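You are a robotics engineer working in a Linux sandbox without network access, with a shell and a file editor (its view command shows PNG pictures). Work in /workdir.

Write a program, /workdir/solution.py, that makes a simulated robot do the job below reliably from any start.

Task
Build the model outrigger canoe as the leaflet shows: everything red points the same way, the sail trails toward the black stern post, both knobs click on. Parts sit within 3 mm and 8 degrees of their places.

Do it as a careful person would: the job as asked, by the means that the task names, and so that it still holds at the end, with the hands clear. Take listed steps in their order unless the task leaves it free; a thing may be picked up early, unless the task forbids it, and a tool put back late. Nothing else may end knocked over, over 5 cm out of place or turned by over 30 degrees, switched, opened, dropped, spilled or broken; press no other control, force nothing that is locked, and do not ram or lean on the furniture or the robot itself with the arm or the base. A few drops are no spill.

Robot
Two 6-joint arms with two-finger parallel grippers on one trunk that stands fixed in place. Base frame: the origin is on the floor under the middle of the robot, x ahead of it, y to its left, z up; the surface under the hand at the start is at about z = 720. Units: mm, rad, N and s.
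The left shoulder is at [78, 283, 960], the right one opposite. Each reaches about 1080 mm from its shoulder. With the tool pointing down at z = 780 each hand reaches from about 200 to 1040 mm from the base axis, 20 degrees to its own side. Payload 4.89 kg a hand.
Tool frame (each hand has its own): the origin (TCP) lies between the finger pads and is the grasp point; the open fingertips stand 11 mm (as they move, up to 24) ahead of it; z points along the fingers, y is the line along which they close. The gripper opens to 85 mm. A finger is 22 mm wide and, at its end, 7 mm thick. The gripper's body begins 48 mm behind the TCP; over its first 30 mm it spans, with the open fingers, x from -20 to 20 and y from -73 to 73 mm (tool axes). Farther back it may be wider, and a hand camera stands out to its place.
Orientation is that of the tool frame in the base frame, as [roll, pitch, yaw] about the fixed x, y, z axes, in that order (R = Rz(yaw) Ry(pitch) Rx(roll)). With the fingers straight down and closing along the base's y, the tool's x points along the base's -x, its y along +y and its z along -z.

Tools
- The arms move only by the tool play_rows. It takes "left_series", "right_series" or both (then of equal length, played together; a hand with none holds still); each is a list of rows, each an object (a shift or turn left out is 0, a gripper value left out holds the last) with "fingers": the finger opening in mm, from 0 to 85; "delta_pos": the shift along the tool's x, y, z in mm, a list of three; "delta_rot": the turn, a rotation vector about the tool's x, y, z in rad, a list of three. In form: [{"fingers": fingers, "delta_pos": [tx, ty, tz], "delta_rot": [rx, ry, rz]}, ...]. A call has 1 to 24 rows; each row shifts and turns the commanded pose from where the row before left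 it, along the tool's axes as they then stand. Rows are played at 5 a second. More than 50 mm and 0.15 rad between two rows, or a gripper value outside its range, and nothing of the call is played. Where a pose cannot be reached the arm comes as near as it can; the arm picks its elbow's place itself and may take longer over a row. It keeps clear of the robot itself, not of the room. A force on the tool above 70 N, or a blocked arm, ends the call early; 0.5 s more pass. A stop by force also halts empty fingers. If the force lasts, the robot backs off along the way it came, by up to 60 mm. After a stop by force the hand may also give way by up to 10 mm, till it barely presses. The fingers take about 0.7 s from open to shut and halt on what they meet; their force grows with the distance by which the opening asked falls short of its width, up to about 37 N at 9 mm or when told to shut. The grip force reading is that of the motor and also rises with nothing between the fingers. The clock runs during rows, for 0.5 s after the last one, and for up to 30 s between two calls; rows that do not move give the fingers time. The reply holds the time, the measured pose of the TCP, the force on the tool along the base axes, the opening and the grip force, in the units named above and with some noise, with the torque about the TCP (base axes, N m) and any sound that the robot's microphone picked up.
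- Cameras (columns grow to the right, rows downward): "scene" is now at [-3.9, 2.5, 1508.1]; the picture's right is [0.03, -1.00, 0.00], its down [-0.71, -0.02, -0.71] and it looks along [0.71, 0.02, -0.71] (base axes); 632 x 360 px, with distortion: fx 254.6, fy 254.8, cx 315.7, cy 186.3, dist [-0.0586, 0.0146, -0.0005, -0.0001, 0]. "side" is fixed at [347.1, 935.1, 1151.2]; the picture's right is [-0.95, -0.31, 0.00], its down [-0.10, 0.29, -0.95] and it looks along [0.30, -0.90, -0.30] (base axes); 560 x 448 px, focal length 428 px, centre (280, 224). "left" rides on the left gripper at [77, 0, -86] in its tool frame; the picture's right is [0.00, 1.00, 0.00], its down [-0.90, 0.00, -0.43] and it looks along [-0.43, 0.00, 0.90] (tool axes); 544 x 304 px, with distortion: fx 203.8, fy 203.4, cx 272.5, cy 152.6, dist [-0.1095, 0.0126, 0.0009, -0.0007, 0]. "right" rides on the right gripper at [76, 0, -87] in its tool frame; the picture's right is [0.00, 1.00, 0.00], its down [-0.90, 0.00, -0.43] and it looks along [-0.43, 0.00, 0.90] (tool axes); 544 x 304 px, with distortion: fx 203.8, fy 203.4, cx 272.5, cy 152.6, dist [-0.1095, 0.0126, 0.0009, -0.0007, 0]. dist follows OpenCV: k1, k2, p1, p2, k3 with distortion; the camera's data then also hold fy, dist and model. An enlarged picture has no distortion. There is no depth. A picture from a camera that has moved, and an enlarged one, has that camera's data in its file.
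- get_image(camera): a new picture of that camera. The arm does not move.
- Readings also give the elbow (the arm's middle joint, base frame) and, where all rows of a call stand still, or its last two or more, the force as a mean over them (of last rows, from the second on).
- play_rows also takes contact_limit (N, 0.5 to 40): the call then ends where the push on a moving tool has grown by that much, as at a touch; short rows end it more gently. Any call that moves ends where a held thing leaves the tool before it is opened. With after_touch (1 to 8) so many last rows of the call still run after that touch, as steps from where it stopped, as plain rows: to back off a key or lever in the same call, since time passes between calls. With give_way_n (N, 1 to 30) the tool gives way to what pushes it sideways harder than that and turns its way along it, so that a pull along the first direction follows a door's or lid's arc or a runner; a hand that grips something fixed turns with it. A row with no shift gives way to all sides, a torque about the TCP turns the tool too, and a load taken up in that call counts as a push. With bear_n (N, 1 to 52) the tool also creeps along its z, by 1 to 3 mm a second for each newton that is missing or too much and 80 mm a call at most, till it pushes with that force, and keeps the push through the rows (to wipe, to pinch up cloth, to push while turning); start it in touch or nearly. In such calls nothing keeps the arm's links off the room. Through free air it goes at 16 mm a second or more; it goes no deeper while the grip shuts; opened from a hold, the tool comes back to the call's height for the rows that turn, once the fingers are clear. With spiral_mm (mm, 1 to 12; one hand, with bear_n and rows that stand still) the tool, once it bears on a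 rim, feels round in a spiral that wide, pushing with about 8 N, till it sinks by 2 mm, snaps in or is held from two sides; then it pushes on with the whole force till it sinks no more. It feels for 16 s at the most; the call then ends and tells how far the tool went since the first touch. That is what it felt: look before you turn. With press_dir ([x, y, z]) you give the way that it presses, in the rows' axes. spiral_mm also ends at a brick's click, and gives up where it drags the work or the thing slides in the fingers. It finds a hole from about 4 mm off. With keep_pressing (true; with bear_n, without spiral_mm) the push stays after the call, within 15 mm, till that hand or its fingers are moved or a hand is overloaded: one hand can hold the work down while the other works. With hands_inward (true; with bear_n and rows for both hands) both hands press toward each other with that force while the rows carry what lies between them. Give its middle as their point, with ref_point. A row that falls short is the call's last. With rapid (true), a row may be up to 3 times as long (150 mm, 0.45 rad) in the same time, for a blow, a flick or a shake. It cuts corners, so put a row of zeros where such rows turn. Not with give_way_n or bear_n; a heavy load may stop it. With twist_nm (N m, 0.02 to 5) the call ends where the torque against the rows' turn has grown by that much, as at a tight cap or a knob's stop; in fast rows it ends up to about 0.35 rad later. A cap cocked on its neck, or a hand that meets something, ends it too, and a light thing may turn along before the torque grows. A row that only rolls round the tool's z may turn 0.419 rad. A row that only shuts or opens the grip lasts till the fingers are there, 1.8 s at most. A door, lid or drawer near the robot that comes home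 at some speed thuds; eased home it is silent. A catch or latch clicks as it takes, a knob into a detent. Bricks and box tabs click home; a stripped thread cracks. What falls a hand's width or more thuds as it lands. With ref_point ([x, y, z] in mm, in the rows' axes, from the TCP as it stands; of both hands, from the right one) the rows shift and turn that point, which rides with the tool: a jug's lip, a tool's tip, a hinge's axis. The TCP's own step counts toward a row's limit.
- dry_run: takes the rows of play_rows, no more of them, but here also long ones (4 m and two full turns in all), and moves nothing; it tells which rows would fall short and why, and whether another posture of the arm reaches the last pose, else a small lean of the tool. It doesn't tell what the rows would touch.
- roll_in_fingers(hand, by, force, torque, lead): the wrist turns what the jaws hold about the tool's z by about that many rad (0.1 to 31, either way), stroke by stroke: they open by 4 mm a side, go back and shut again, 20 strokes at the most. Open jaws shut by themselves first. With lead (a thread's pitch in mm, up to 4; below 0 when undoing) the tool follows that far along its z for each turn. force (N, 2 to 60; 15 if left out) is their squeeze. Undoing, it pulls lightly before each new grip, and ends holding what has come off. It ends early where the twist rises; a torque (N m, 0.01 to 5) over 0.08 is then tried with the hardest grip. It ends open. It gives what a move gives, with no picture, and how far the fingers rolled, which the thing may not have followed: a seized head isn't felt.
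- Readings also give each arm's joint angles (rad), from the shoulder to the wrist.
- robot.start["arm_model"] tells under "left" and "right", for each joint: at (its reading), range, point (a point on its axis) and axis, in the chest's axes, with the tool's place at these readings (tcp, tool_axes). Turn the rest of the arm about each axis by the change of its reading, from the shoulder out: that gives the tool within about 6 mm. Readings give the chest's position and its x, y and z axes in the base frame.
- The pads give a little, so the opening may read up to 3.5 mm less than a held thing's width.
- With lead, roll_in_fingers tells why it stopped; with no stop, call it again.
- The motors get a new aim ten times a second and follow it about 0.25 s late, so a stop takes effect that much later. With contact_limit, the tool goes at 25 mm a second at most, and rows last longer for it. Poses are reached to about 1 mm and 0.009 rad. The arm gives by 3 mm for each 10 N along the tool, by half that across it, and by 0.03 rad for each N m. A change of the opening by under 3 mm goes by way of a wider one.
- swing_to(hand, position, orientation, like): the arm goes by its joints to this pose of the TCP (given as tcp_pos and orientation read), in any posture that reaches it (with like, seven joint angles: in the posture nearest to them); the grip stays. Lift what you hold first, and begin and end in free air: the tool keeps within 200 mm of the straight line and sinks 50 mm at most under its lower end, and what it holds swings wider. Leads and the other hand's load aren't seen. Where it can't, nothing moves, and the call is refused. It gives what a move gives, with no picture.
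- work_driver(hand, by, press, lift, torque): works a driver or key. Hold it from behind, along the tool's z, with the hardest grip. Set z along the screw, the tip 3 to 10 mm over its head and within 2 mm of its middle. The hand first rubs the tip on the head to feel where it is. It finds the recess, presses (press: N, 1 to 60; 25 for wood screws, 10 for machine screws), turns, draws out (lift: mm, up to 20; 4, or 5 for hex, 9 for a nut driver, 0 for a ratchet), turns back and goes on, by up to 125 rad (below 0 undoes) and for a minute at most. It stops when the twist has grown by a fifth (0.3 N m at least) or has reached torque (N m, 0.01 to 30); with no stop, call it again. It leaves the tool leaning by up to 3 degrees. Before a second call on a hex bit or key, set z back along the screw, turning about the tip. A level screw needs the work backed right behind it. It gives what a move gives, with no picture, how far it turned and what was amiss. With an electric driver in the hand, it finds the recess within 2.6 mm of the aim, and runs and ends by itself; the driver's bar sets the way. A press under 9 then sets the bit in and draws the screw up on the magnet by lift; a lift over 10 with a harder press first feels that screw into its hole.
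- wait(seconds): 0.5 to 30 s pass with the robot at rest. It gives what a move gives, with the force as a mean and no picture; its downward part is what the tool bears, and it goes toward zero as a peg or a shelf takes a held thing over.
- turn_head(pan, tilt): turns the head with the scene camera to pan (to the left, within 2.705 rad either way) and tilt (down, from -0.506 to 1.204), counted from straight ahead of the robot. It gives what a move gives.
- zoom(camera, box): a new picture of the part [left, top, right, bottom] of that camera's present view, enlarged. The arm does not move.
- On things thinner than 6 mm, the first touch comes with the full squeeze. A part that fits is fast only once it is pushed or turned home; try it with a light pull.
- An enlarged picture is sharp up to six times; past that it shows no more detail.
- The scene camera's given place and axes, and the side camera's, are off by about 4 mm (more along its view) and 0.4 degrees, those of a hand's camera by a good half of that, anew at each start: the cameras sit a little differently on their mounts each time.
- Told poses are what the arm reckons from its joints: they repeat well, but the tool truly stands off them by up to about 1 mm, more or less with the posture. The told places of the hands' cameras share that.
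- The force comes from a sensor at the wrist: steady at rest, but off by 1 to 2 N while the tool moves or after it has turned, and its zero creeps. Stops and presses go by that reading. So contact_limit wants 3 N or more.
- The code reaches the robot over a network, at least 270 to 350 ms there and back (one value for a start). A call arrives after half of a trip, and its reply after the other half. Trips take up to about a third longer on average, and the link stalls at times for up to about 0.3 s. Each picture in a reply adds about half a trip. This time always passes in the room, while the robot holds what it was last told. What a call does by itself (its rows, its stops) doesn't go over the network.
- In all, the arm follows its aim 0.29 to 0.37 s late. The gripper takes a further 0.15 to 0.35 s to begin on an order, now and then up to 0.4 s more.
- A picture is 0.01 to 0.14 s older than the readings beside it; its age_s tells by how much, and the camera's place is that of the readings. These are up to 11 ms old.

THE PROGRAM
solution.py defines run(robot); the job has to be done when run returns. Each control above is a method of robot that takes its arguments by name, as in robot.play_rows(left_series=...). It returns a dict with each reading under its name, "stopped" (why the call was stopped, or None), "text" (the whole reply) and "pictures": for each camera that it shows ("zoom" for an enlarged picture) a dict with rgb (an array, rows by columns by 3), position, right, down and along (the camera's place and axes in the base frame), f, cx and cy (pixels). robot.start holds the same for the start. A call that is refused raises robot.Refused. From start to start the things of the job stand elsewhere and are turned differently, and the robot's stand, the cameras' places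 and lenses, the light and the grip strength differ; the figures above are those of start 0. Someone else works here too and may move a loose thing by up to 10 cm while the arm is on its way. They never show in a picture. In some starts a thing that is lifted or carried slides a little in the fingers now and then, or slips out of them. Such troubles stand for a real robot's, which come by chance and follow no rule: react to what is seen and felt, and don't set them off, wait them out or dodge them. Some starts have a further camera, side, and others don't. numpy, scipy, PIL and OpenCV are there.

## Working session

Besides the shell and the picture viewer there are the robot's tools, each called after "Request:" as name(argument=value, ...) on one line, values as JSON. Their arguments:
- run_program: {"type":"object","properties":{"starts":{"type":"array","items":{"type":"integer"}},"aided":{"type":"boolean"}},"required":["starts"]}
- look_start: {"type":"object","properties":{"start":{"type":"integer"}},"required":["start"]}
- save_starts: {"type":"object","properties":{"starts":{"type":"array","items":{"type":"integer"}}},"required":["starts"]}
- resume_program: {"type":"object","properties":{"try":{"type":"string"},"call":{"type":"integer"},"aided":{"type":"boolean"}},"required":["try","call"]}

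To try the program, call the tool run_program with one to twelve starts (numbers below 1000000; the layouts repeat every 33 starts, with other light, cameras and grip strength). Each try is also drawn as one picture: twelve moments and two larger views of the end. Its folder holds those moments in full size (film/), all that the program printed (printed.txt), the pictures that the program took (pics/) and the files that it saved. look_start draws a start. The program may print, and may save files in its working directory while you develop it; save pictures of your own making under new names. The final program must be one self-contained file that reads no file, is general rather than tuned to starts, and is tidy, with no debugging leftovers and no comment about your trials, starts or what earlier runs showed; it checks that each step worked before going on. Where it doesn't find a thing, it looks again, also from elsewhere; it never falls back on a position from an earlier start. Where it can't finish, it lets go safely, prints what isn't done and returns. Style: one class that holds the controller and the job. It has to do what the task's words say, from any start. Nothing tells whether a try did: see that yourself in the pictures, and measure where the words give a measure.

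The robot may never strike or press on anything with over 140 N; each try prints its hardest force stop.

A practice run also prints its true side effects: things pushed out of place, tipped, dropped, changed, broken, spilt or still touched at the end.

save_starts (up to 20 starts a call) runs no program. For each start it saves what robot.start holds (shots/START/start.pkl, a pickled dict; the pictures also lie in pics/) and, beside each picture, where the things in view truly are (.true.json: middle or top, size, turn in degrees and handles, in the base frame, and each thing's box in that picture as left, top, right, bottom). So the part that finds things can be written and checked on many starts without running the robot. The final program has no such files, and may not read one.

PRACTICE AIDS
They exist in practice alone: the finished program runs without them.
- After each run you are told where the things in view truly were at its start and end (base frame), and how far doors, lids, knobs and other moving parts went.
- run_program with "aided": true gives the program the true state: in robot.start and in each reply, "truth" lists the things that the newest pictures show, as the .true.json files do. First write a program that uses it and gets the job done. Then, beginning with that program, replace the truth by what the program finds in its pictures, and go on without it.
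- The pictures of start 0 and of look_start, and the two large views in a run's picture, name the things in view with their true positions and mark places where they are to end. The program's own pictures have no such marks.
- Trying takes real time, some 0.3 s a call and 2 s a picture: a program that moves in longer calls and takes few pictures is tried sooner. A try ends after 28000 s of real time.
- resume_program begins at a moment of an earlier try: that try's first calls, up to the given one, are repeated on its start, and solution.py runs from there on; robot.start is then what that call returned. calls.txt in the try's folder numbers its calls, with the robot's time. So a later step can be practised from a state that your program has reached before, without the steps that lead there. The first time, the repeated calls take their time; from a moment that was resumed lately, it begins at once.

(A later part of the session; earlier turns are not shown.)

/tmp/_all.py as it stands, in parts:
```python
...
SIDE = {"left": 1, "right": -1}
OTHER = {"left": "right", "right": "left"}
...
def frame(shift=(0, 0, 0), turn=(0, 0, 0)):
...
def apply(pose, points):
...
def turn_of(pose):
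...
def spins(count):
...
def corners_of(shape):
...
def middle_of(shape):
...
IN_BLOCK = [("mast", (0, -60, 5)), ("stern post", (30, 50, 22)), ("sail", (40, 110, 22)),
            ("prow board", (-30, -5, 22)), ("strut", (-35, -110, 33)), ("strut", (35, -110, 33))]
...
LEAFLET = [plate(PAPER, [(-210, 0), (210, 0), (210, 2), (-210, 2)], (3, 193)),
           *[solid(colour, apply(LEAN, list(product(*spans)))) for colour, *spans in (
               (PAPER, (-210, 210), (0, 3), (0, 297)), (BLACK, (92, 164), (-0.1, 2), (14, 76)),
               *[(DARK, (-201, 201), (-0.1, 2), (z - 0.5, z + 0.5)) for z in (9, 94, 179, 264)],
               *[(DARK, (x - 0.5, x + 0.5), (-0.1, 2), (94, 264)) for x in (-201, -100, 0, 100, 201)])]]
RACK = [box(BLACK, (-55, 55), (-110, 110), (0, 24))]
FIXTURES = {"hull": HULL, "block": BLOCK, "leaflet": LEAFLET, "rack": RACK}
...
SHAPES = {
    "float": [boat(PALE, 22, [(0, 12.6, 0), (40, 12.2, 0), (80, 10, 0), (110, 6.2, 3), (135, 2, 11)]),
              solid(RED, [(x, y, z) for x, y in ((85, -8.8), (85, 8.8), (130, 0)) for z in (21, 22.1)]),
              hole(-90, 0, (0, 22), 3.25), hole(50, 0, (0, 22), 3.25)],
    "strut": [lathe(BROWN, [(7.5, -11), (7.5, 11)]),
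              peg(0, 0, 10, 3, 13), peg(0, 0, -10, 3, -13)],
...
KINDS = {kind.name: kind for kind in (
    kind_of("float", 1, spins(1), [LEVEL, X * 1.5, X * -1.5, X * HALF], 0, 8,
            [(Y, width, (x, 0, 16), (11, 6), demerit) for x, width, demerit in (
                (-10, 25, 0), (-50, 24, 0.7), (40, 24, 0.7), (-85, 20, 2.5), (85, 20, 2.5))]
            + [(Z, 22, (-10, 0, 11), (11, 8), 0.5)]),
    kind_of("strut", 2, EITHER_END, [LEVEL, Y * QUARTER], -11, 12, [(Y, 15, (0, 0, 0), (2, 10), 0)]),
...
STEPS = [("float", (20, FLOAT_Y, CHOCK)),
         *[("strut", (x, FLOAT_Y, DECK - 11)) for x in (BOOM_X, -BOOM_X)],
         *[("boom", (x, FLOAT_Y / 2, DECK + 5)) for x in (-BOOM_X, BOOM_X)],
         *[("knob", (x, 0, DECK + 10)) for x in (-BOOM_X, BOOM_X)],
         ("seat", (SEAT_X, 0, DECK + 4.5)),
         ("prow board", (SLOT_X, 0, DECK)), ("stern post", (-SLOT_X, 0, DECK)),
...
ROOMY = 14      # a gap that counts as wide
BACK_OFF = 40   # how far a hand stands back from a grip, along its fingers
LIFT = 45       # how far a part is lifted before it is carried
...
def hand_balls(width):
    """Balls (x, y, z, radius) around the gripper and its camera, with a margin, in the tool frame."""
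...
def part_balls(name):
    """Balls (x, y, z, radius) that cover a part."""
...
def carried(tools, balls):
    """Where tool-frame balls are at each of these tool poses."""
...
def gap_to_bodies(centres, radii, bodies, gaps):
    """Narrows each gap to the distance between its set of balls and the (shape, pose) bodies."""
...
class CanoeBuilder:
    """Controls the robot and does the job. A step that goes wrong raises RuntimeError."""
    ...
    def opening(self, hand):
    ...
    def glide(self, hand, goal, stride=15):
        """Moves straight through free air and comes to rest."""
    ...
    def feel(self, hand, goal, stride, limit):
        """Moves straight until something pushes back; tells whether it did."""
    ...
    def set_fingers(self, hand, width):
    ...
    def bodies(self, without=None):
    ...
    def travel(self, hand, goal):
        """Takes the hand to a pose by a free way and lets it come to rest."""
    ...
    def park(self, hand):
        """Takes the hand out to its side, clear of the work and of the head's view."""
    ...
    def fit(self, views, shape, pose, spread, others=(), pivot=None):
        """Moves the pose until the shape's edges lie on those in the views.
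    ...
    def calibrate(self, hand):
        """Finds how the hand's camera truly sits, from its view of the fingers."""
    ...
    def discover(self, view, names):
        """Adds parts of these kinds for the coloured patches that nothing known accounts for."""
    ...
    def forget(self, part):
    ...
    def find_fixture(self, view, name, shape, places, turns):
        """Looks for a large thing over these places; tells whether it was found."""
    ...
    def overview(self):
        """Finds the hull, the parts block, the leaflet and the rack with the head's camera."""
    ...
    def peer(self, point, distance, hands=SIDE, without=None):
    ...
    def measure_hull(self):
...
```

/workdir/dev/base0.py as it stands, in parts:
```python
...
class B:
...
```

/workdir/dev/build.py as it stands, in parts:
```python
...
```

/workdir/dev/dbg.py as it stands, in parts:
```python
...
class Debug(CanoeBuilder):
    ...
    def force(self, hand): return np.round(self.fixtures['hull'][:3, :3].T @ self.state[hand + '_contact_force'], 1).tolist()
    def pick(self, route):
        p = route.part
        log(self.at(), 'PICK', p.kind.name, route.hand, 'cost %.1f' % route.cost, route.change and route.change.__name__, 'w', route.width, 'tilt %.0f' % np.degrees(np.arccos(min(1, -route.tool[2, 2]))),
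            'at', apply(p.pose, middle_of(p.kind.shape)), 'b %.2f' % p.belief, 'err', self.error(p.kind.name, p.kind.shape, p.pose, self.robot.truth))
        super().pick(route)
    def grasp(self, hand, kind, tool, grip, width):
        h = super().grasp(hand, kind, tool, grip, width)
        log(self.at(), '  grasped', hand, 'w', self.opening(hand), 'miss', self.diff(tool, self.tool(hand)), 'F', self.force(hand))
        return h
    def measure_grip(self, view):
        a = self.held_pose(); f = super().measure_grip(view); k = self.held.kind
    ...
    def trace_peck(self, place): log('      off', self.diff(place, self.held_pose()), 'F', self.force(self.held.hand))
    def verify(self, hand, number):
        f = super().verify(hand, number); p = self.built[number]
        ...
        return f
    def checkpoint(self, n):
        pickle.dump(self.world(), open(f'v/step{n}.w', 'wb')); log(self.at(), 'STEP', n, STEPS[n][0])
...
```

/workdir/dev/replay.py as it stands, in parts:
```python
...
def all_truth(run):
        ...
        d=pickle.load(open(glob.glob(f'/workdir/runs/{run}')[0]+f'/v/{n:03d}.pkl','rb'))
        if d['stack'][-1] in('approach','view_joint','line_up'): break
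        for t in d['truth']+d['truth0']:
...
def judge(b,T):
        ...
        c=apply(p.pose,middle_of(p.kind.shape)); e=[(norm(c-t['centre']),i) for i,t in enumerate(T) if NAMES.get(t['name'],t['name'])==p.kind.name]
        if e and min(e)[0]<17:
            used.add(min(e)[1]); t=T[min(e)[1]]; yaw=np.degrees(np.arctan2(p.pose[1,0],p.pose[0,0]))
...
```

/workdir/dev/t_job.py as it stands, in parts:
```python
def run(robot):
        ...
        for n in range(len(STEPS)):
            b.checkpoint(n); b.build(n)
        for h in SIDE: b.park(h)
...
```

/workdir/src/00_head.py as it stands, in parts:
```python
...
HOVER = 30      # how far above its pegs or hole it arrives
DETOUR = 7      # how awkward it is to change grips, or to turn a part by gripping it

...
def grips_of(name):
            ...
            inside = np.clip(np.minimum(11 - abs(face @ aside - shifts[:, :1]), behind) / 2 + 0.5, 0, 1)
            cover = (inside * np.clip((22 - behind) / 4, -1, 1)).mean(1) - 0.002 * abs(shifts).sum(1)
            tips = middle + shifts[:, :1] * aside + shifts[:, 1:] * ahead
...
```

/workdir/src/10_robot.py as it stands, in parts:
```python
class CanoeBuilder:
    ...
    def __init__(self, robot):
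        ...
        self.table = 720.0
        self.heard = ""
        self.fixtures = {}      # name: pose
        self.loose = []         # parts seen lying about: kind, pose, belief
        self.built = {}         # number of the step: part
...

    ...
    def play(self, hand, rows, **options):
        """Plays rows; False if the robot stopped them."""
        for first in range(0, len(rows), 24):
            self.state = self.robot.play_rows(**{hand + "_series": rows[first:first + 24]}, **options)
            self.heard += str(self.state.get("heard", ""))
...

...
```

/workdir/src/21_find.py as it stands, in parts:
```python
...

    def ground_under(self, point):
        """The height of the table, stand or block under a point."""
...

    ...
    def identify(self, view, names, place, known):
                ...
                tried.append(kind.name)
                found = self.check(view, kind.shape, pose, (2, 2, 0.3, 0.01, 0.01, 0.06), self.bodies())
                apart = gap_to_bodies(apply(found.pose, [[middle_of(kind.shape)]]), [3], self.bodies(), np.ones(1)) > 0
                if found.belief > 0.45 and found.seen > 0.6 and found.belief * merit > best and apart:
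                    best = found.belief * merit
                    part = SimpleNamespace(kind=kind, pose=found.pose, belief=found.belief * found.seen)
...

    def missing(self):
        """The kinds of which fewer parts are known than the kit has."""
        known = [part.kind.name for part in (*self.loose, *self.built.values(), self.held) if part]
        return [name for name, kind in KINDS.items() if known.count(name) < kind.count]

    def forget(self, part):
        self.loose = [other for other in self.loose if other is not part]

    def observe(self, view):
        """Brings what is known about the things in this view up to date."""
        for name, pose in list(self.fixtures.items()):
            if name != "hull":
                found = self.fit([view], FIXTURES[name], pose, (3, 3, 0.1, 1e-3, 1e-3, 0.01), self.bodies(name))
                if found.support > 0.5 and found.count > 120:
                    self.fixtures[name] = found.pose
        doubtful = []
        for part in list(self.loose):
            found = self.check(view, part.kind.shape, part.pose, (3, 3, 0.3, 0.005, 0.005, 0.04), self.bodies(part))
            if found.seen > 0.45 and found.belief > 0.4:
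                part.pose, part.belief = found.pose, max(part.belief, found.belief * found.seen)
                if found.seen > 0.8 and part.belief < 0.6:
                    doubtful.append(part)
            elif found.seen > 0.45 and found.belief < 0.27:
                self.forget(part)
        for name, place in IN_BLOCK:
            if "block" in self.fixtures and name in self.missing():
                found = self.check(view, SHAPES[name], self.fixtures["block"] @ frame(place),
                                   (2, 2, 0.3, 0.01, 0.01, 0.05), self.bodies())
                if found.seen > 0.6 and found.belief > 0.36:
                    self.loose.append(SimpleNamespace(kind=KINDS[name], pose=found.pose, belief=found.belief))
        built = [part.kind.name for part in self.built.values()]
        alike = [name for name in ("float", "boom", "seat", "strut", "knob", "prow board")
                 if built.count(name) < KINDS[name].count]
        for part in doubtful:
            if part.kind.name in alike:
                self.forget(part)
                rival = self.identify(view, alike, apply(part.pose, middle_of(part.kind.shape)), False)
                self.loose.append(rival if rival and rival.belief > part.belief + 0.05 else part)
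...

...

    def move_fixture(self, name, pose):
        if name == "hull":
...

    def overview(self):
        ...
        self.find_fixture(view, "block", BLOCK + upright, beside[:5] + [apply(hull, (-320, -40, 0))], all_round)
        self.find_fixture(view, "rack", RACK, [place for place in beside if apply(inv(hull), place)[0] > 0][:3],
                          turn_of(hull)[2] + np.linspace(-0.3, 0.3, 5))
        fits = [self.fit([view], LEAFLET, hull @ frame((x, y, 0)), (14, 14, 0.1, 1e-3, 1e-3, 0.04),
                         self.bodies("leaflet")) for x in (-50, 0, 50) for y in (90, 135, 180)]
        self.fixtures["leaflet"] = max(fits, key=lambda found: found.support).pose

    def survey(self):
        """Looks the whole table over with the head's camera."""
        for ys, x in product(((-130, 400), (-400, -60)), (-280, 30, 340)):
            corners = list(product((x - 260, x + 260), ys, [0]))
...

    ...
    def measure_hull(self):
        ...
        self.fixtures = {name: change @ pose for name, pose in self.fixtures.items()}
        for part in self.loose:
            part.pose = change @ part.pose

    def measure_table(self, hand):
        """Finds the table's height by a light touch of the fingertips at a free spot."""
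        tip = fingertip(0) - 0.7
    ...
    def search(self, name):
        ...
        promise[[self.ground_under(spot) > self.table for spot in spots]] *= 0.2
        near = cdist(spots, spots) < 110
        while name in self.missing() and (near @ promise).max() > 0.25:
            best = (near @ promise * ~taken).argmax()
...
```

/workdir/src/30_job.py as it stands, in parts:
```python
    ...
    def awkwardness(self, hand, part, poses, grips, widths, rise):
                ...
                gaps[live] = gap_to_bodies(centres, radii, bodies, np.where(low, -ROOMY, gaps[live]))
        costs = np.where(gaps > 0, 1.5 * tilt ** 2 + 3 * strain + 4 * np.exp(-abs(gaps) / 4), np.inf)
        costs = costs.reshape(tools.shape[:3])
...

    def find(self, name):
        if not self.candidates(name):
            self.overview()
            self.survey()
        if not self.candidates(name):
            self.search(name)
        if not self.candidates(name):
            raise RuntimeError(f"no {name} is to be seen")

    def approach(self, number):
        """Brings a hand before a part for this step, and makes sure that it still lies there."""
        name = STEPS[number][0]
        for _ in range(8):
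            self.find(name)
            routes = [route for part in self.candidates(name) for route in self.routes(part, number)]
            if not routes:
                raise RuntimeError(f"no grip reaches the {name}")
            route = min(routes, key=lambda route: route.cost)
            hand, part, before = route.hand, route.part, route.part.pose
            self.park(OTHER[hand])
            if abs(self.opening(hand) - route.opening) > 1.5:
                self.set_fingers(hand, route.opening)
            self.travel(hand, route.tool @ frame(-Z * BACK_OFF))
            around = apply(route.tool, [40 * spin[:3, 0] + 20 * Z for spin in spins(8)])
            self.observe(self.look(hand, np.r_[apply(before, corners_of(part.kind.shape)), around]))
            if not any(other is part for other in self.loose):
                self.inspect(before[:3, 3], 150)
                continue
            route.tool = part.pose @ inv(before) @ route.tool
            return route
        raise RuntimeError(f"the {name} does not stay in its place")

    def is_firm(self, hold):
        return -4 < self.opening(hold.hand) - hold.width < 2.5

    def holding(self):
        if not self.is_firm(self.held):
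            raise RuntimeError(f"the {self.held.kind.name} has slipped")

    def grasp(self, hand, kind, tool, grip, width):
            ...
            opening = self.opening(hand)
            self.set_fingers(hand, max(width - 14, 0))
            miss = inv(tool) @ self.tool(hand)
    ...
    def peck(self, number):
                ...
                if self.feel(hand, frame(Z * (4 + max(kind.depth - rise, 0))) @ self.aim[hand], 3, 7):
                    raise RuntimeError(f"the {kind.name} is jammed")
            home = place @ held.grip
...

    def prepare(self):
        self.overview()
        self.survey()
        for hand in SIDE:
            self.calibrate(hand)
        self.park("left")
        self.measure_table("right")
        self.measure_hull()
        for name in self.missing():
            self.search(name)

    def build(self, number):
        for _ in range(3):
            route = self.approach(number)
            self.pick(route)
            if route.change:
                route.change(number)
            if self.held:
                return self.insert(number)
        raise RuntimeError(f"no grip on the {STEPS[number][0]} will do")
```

View /tmp/m.png

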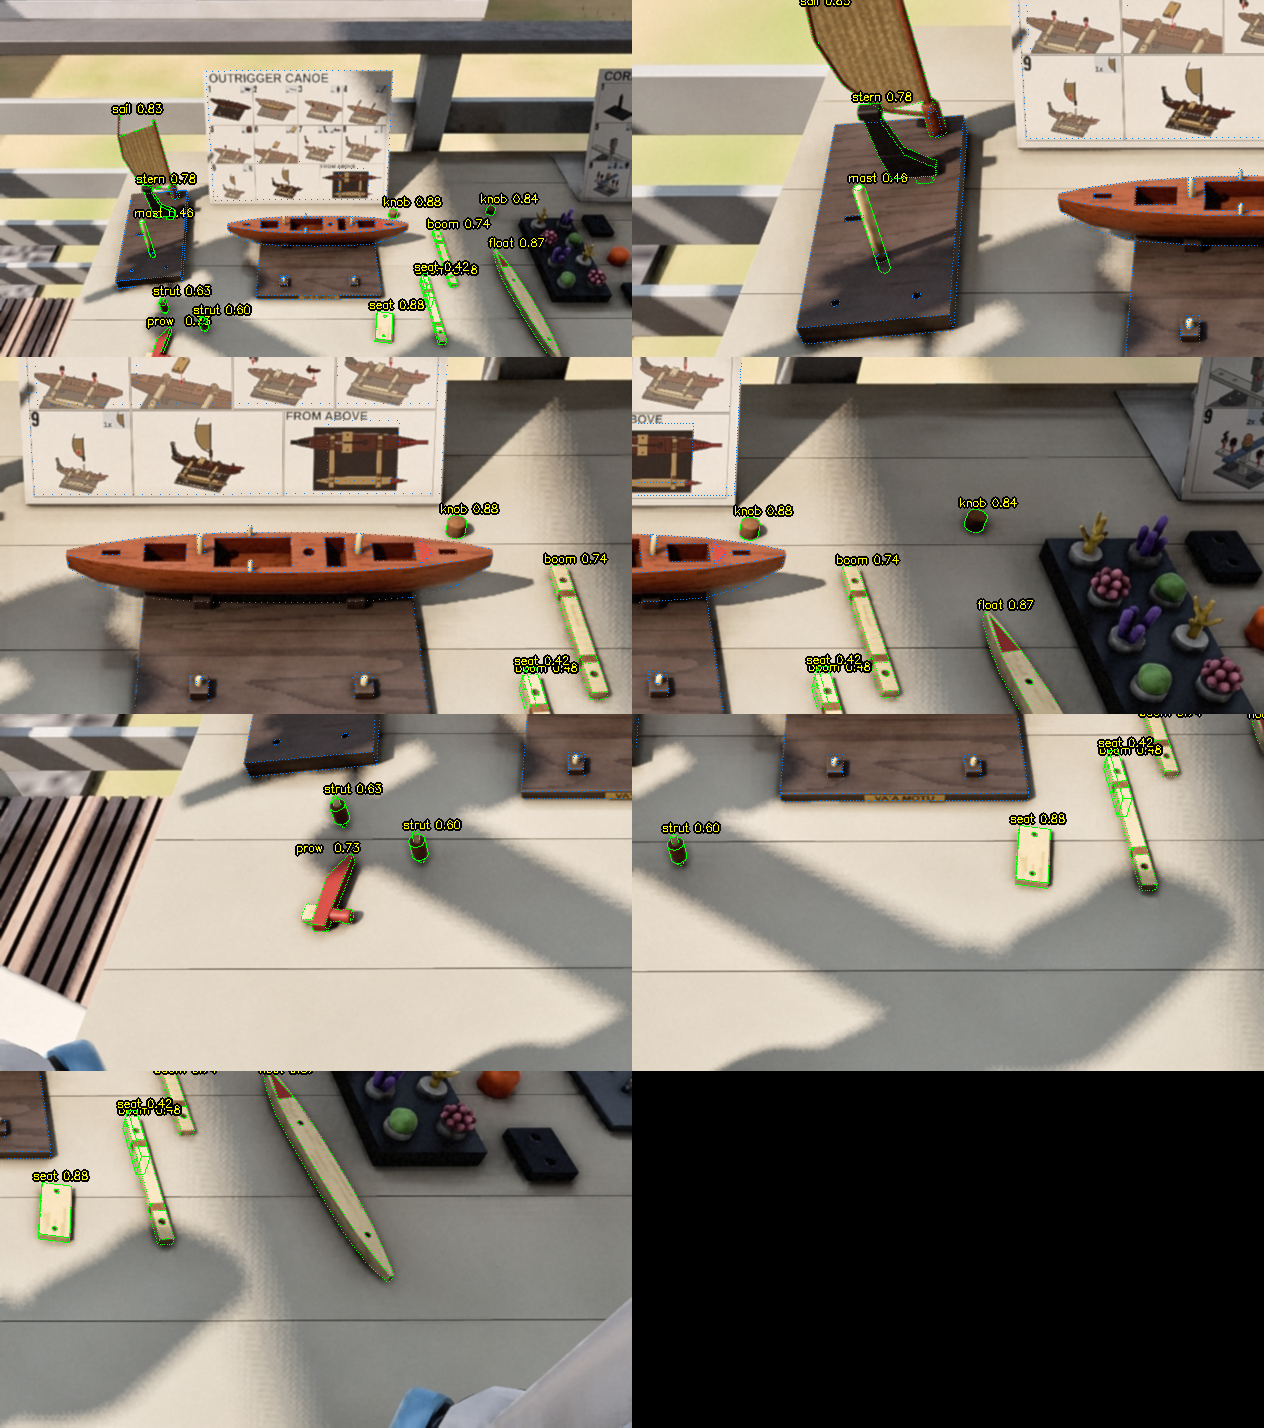

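```bash
cd /workdir && cat > /tmp/a.py <<'E'
__name__='x'
exec(open('/workdir/dev/replay.py').read())
ims=[]
old=CanoeBuilder.check
def check(self,view,shape,pose,*a):
    f=old(self,view,shape,pose,*a)
    if shape is SHAPES['float']: print('   float',f.pose[:3,3].round(),f.pose[:3,0].round(1),f.pose[2,:3].round(1),'sup %.2f b %.2f seen %.2f'%(f.support,f.belief,f.seen))
    return f
CanoeBuilder.check=check
for run in ('008_start0','008_start14'):
    b,V=replay(run); ims+=[show(b,V[i],1) for i in (1,3,6)]
mont(ims,'/tmp/m.png',2)
E
python3 /tmp/a.py
```

```text
   float [ 897. -289.  731.] [ 0.1 -1.   0. ] [ 0.  -1.   0.1] sup 0.47 b 0.47 seen 0.38
   float [ 923. -286.  742.] [ 0.1 -1.  -0. ] [-0.  0. -1.] sup 0.32 b 0.32 seen 0.41
   float [ 911. -284.  720.] [ 0.1 -1.  -0. ] [-0. -0.  1.] sup 0.46 b 0.46 seen 0.38
   float [ 696. -317.  720.] [-1.   0.3  0. ] [0. 0. 1.] sup 0.82 b 0.60 seen 0.74
   float [ 691. -315.  720.] [-1.   0.3 -0. ] [-0.  0.  1.] sup 0.85 b 0.65 seen 0.71
   float [ 674. -310.  720.] [-1.   0.3 -0. ] [-0.  0.  1.] sup 0.65 b 0.51 seen 0.61
   float [ 691. -315.  720.] [-1.   0.3 -0. ] [-0.  0.  1.] sup 0.00 b 0.00 seen 0.00
   float [ 691. -315.  720.] [-1.   0.3 -0. ] [-0.  0.  1.] sup 0.00 b 0.00 seen 0.00
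   float [ 694. -317.  720.] [-1.   0.3 -0. ] [-0.  0.  1.] sup 0.69 b 0.34 seen 0.79
008_start0 1+19s FALSE seat 0.58 [1136.  368.  735.]; FLOAT TURNED; weak float 0.46; MISSED boom knob [865.0, -88.0, 728.0] t0 | no [] missing ['knob']
   float [579. 356. 742.] [-0.9 -0.4 -0. ] [-0.  0.  1.] sup 0.54 b 0.54 seen 0.07
   float [576. 352. 742.] [-0.9 -0.4  0. ] [0. 0. 1.] sup 0.55 b 0.55 seen 0.07
   float [1015. -374.  720.] [-0.2 -1.  -0. ] [-0. -0.  1.] sup 0.37 b 0.37 seen 0.26
   float [ 737. -351.  720.] [-1.  0. -0.] [-0.  0.  1.] sup 0.78 b 0.60 seen 0.68
   float [ 749. -351.  720.] [-1.  0. -0.] [-0.  0.  1.] sup 0.83 b 0.66 seen 0.71
   float [ 726. -341.  731.] [-1.  0. -0.] [-0.  -1.   0.1] sup 0.79 b 0.67 seen 0.61
   float [ 749. -351.  720.] [-1.  0. -0.] [-0.  0.  1.] sup 0.00 b 0.00 seen 0.00
   float [ 749. -351.  720.] [-1.  0. -0.] [-0.  0.  1.] sup 0.00 b 0.00 seen 0.00
   float [ 749. -351.  720.] [-1.  0. -0.] [-0.  0.  1.] sup 0.75 b 0.37 seen 0.83
008_start14 1+18s FLOAT TURNED; weak float 0.47; weak strut 0.48 | no [] missing []
```

View /tmp/m.png

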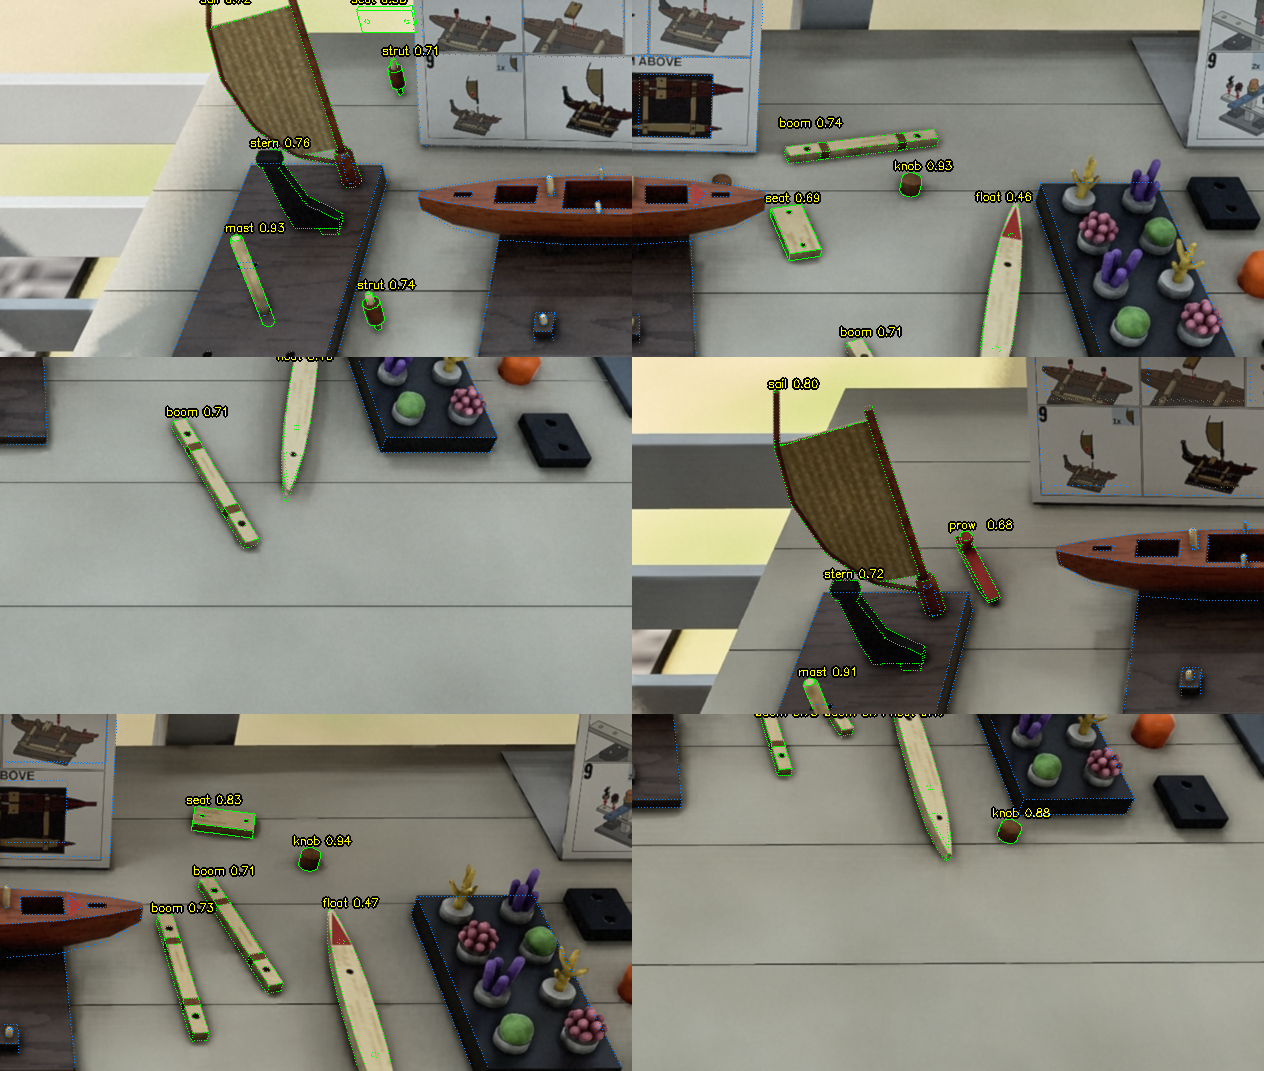

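```bash
cd /workdir && cat > /tmp/e.py <<'E'
exec(open('/workdir/dev/ed.py').read())
sub('''.mean(1) - 0.002 * abs(shifts).sum(1)''','''.mean(1) - shifts ** 2 @ (0.003, 0.0002)''')
sub('''1.5 * tilt ** 2 + 3 * strain''','''tilt + tilt ** 2 + 3 * strain''')
sub('''    def ground_under(self''','''    def check_lying(self, view, kind, pose, others):
        """Checks a part on its support; the float also end for end."""
        middle = frame(apply(pose, middle_of(kind.shape)))
        fits = [self.check(view, kind.shape, middle @ spin @ inv(middle) @ pose, (2.5, 2.5, 0.3, 0.008, 0.008, 0.05), others)
                for spin in spins(2 if kind.name == "float" else 1)]
        return max(fits, key=lambda found: found.belief)

    def is_vacant(self, kind, pose):
        """Whether nothing known stands where this part would."""
        balls = part_balls(kind.name)
        cores = apply(pose, np.r_[balls[:, :3], [middle_of(kind.shape)]])[:, None]
        inside = gap_to_bodies(cores, [2], self.bodies(), np.ones(len(cores))) < 0
        return inside.mean() < 0.35 and not inside[-1]

    def ground_under(self''')
sub('''                found = self.check(view, kind.shape, pose, (2, 2, 0.3, 0.01, 0.01, 0.06), self.bodies())
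                apart = gap_to_bodies(apply(found.pose, [[middle_of(kind.shape)]]), [3], self.bodies(), np.ones(1)) > 0
                if found.belief > 0.45 and found.seen > 0.6 and found.belief * merit > best and apart:
''','''                found = self.check_lying(view, kind, pose, self.bodies())
                if found.belief > max(0.45, best / merit) and found.seen > 0.6 and self.is_vacant(kind, found.pose):
''')
method('missing','''
    def missing(self):
        """The kinds of which fewer parts are known for sure than the kit has."""
        sure = [part for part in self.loose if part.belief > SURE]
        known = [part.kind.name for part in (*sure, *self.built.values(), self.held) if part]
        return [name for name, kind in KINDS.items() if known.count(name) < kind.count]
''')
method('observe','''
    def observe(self, view):
        """Brings what is known about the things in this view up to date."""
        for name, pose in list(self.fixtures.items()):
            if name != "hull":
                found = self.fit([view], FIXTURES[name], pose, (3, 3, 0.1, 1e-3, 1e-3, 0.01), self.bodies(name))
                if found.support > 0.5 and found.count > 120:
                    self.fixtures[name] = found.pose
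        doubtful = []
        for part in sorted(self.loose, key=lambda part: part.belief):
            found = self.check_lying(view, part.kind, part.pose, self.bodies(part))
            if found.seen > 0.45 and found.belief > 0.36:
                part.pose, part.belief = found.pose, max(part.belief, found.belief * found.seen)
                if found.seen > 0.75 and part.belief < SURE + 0.05:
                    self.forget(part)
                    doubtful.append(part)
            elif found.seen > 0.45 and found.belief < 0.27:
                self.forget(part)
        for name, place in IN_BLOCK:
            if "block" in self.fixtures and name in self.missing():
                found = self.check_lying(view, KINDS[name], self.fixtures["block"] @ frame(place), self.bodies())
                if found.seen > 0.6 and found.belief > 0.36 and self.is_vacant(KINDS[name], frame(Z * 6) @ found.pose):
                    self.loose.append(SimpleNamespace(kind=KINDS[name], pose=found.pose, belief=found.belief + 0.1))
        built = [part.kind.name for part in self.built.values()]
        alike = [name for name in ("float", "boom", "seat", "strut", "knob", "prow board")
                 if built.count(name) < KINDS[name].count]
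        self.discover(view, sorted({*alike, *self.missing()}))
        self.loose += [part for part in doubtful if self.is_vacant(part.kind, frame(Z * 3) @ part.pose)]
''')
sub('''self.find_fixture(view, "rack", RACK, [place for place in beside if apply(inv(hull), place)[0] > 0][:3],
                          turn_of(hull)[2] + np.linspace(-0.3, 0.3, 5))''','''off_bow = [place for place in beside if apply(inv(hull), place)[0] > 0][:3]
        if not self.find_fixture(view, "rack", RACK, off_bow, turn_of(hull)[2] + np.linspace(-0.3, 0.3, 5)):
            self.sweep_fixture(view, "rack", product((465, 515, 565), (-95, -45, 5)))''')
sub('''        fits = [self.fit([view], LEAFLET, hull @ frame((x, y, 0)), (14, 14, 0.1, 1e-3, 1e-3, 0.04),
                         self.bodies("leaflet")) for x in (-50, 0, 50) for y in (90, 135, 180)]
        self.fixtures["leaflet"] = max(fits, key=lambda found: found.support).pose
''','''        self.sweep_fixture(view, "leaflet", product((-50, 0, 50), (90, 135, 180)))
''')
sub('''    def move_fixture(self''','''    def sweep_fixture(self, view, name, spots):
        """Looks for a large thing by its edges alone, around these spots beside the hull."""
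        fits = [self.fit([view], FIXTURES[name], self.fixtures["hull"] @ frame((x, y, 0)),
                         (14, 14, 0.1, 1e-3, 1e-3, 0.04), self.bodies(name)) for x, y in spots]
        self.fixtures[name] = max(fits, key=lambda found: found.support).pose

    def move_fixture(self''')
sub('''        near = cdist(spots, spots) < 110
''','''        for part in self.loose:
            if part.belief <= SURE:
                promise[norm(spots - part.pose[:3, 3], axis=1) < 90] += 4 if part.kind.name == name else 1
        near = cdist(spots, spots) < 110
''')
sub('''DETOUR = 7 ''','''SURE = 0.5      # the belief above which a sighting counts as sure
DETOUR = 7 ''')
method('find','''
    def find(self, name):
        """Makes sure that a part of this kind is known, looking ever more thoroughly."""
        for look in (self.look_round, lambda: self.search(name)):
            if not any(part.belief > SURE for part in self.candidates(name)):
                look()
        if not self.candidates(name):
            raise RuntimeError(f"no {name} is to be seen")
''')
sub('''    def survey(self):
        """Looks the whole table over with the head's camera."""
''','''    def look_round(self):
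        self.overview()
        self.survey()

    def survey(self):
        """Looks the whole table over with the head's camera."""
''')
method('approach','''
    def approach(self, number):
        """Brings a hand before a part for this step, and makes sure that it still lies there."""
        name = STEPS[number][0]
        for _ in range(6):
            self.find(name)
            routes = [route for part in self.candidates(name) for route in self.routes(part, number)]
            if not routes:
                raise RuntimeError(f"no grip reaches the {name}")
            route = min(routes, key=lambda route: route.cost + 20 * (route.part.belief <= SURE))
            hand, before = route.hand, route.part.pose
            self.park(OTHER[hand])
            if abs(self.opening(hand) - route.opening) > 1.5:
                self.set_fingers(hand, route.opening)
            self.travel(hand, route.tool @ frame(-Z * BACK_OFF))
            around = apply(route.tool, [40 * spin[:3, 0] + 20 * Z for spin in spins(8)])
            self.observe(self.look(hand, np.r_[apply(before, corners_of(SHAPES[name])), around]))
            if any(part is route.part for part in self.loose):
                route.tool = route.part.pose @ inv(before) @ route.tool
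                if norm(turn_of(inv(before) @ route.part.pose)) < 0.3 and self.is_clear(route):
                    return route
            elif not any(norm((part.pose - before)[:3, 3]) < 130 for part in self.candidates(name)):
                self.inspect(before[:3, 3], 150)
        raise RuntimeError(f"the {name} does not stay in its place")

    def is_clear(self, route):
        balls = hand_balls(route.opening)
        tools = np.array([route.tool @ frame(-Z * back) for back in (0, BACK_OFF / 2)])
        return gap_to_bodies(carried(tools, balls), balls[:, 3], self.bodies(route.part), np.ones(2)).min() > -1
''')
method('pick','''
    def pick(self, route):
        self.held = self.grasp(route.hand, route.part.kind, route.tool, route.grip, route.width)
        self.forget(route.part)
        if self.feel(route.hand, frame(Z * 22) @ route.tool, 5, 9):
            self.release()
            raise RuntimeError(f"the {route.part.kind.name} does not come free")
        self.glide(route.hand, frame(Z * LIFT) @ route.tool)
        self.holding()
''')
sub('''                    raise RuntimeError(f"the {kind.name} is jammed")''','''                    self.loose.append(SimpleNamespace(kind=kind, pose=self.held_pose(), belief=1.0))
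                    self.release()
                    raise RuntimeError(f"the {kind.name} is jammed")''')
method('verify','''
    def is_built(self, view, number):
        """Whether this view shows the step's part in its place."""
        part, place = self.built[number], self.measure_place(view, number)
        found = self.check(view, part.kind.shape, place, (1, 1, 1, 0.02, 0.02, 0.03), self.bodies(part), place)
        self.trace_verify(view, number, found, place)
        if found.belief > 0.28 and self.is_home(view, found.pose, place):
            part.pose = self.place_of(number) @ frame(turn=turn_of(inv(place) @ found.pose) * (part.kind.name in ("mast", "sail")))
            return True
        return False

    def verify(self, hand, number):
        """Looks at a part just put in, from elsewhere if in doubt; one that is off counts as loose again."""
        part = self.built[number]
        view = self.view_joint(hand, number, part.pose)
        if self.is_built(view, number):
            return
        hand = self.peer(apply(part.pose, middle_of(part.kind.shape)), 170, without=part)
        view = self.look(hand, apply(part.pose, corners_of(part.kind.shape)), 1.3)
        if self.is_built(view, number):
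            return
        del self.built[number]
        found = self.check(view, part.kind.shape, part.pose, (3, 3, 5, 0.05, 0.05, 0.15), self.bodies(), part.pose)
        if found.belief > 0.4:
            self.loose.append(SimpleNamespace(kind=part.kind, pose=found.pose, belief=1.0))
        raise RuntimeError(f"the {part.kind.name} is not in its place")
''')
method('prepare','''
    def prepare(self):
        self.look_round()
        for hand in SIDE:
            self.calibrate(hand)
        self.park("left")
        self.measure_table("right")
        self.measure_hull()
        for name in self.missing():
            self.search(name)
''')
method('build','''
    def build(self, number):
        for _ in range(4):
            if not self.held:
                route = self.approach(number)
                self.pick(route)
                if route.change:
                    route.change(number)
            if self.held:
                return self.insert(number)
        raise RuntimeError(f"no grip on the {STEPS[number][0]} will do")

    def free_spots(self, radius):
        """Spots on the table in front of the stand, the roomiest first."""
        spots = apply(self.fixtures["hull"], [(x, y, 0) for y in (-260, -330) for x in (0, 80, -80, 160, -160)])
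        gaps = sum(gap_to_bodies(spots[:, None], [reach], self.bodies(), np.full(len(spots), float(ROOMY)))
                   for reach in (radius, radius / 2))
        return spots[np.argsort(-gaps, kind="stable")]

    def lay_aside(self):
        """Lowers whatever is still between the fingers to a free spot, however it hangs."""
        hand, balls = self.held.hand, part_balls(self.held.kind.name)
        spot = self.free_spots(min(norm(balls[:, :3], axis=1).max() + 40, 120))[0]
        lowest = min(apply(self.held_pose(), corners_of(self.held.kind.shape))[:, 2])
        tool = frame(spot - (*self.tool(hand)[:2, 3], lowest)) @ self.tool(hand)
        self.travel(hand, frame(Z * 60) @ tool)
        self.feel(hand, frame(Z * -20) @ tool, 3, 4)
        self.release()

    def recover(self, number):
        """Frees the hands after a step went wrong, and looks where its part has got to."""
        hand = self.busy
        spot = self.tool(hand)[:3, 3] * (1, 1, 0) + Z * (self.table + 20)
        if self.held:
            hand = self.held.hand
            if self.opening(hand) < max(self.held.width - SQUEEZE, 0) + 1.5:
                self.held = None
            self.feel(hand, frame(Z * 40) @ self.aim[hand], 5, 9)
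        if self.held and self.is_firm(self.held):
            self.set_down(number)
        else:
            if self.held:
                self.lay_aside()
                spot = self.tool(hand)[:3, 3] * (1, 1, 0) + Z * (self.table + 20)
            self.inspect(spot, 160)

    def complete(self, number):
        """Does one step of the leaflet, starting afresh after a mishap."""
        for attempt in range(7):
            try:
                if attempt:
                    self.recover(number)
                return self.build(number)
            except (RuntimeError, self.robot.Refused) as trouble:
                print(f"{STEPS[number][0]}: {trouble}")
                self.trace_trouble(trouble)
                if number in self.built:
                    return
        raise RuntimeError(f"gave up on the {STEPS[number][0]}")
''')
sub('''max(width - 14, 0))''','''max(width - SQUEEZE, 0))''')
sub('''DETOUR = 7 ''','''SQUEEZE = 14    # how much narrower than a part the fingers are told to shut
DETOUR = 7 ''')
sub('''        """Plays rows; False if the robot stopped them."""
''','''        """Plays rows; False if the robot stopped them."""
        self.busy = hand
''')
sub('''        self.heard = ""
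''','''        self.heard = ""
        self.busy = "right"     # the hand that moved last
''')
E
python3 /tmp/e.py
python3 - <<'E'
s=open('/workdir/dev/dbg.py').read()
a=s.index("    def verify"); b=s.index("    def checkpoint")
s=s[:a]+'''    def trace_verify(self, view, number, f, place):
        p = self.built[number]
        log(self.at(), '  VERIFY', self.is_home(view, f.pose, place), self.diff(place, f.pose), 'b %.2f seen %.2f' % (f.belief, f.seen), 'goal-truth', self.error(p.kind.name, p.kind.shape, self.place_of(number), self.robot.truth), self.note)
    def trace_trouble(self, t): log(self.at(), 'TROUBLE', t, [f.name for f in traceback.extract_tb(t.__traceback__)][1:])
    def inspect(self, point, *a):
        super().inspect(point, *a); log(self.at(), 'inspected', np.round(point), 'missing', self.missing())
'''+s[b:]
open('/workdir/dev/dbg.py','w').write(s)
s=open('/workdir/dev/t_job.py').read().replace("b.build(n)","b.complete(n)")
open('/workdir/dev/t_job.py','w').write(s)
E
sed -i 's/min(e)\[0\]<17/min(e)[0]<22/' dev/replay.py
python3 dev/build.py dev/dbg.py dev/t_job.py; (python3 dev/replay.py 011_start1 008_start0 008_start3 > /tmp/o1 &  python3 dev/replay.py 008_start14 011_start6 009_start10; wait; cat /tmp/o1); python3 dev/plan_test.py 0 2 3 5 7 8 9
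```

```text
1721 lines
008_start14 2+18s weak strut 0.48 | no [] missing ['strut']
011_start6 2+12s MISSED canoe seat [868.0, -83.0, 724.0] t0 | no [] missing ['seat']
009_start10 3+36s  | no [] missing []
011_start1 3+36s MISSED boom knob [870.0, -22.0, 728.0] t0 | no [] missing ['knob']
008_start0 2+28s MISSED boom knob [865.0, -88.0, 728.0] t0 | no [] missing ['knob']
008_start3 2+15s MISSED boom knob [914.0, -129.0, 728.0] t0 | no [] missing ['knob']
0 floa r 1/0/25|stru l 3/0/15|stru l 8/59/15|boom l 1/0/14|boom r 2/0/14|knob r 2/9/19|knob r 1/0/19|seat r 2/0/62|prow l> 14/0/15|ster l 3/9/22|mast l 1/0/10|sail l 5/11/6 6s
2 floa r 1/9/25|stru l 3/0/15|stru l 7/30/15|boom r 1/0/14|boom r 1/0/14|knob r 2/0/19|knob r 2/0/19|seat r 2/0/62|prow l> 14/0/15|ster l 3/10/22|mast l 1/0/10|sail l 5/2/6 5s
3 floa r~ 15/40/25|stru r 3/0/15|stru l 6/40/15|boom l 1/0/14|boom r 1/0/14|knob r 3/10/19|knob r 2/0/19|seat r 3/0/62|prow l> 14/0/15|ster l 3/9/22|mast l 1/9/10|sail l 7/32/6 5s
5 floa r 2/19/25|stru r 3/0/15|stru l 3/10/15|boom l 1/0/14|boom r 1/0/14|knob r 3/19/19|knob r 4/30/19|seat r 5/9/62|prow l> 18/0/15|ster l 3/9/22|mast l 2/19/10|sail l> 14/1/6 7s
7 floa r 1/0/25|stru r 3/0/15|stru l 3/9/15|boom r 2/0/14|boom r 1/0/14|knob l 1/0/19|knob r 1/0/19|seat r 2/0/62|prow l>~ 27/29/15|ster l 3/9/22|mast l 1/0/10|sail l 6/32/6 6s
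8 floa r 1/0/25|stru r 3/0/15|stru l 3/9/15|boom r 1/0/14|boom r 1/0/14|knob r 1/0/19|knob r 1/0/19|seat r 2/0/62|prow l> 14/0/15|ster l 3/9/22|mast l 1/0/10|sail l 7/32/6 7s
9 floa r 1/0/25|stru l 3/0/15|stru l 13/59/15|boom r 1/0/14|boom r 1/0/14|knob r 1/0/19|knob r 1/0/19|seat r 2/0/62|prow l> 14/0/15|ster l 3/20/22|mast l 1/0/10|sail l 5/1/6 8s
```

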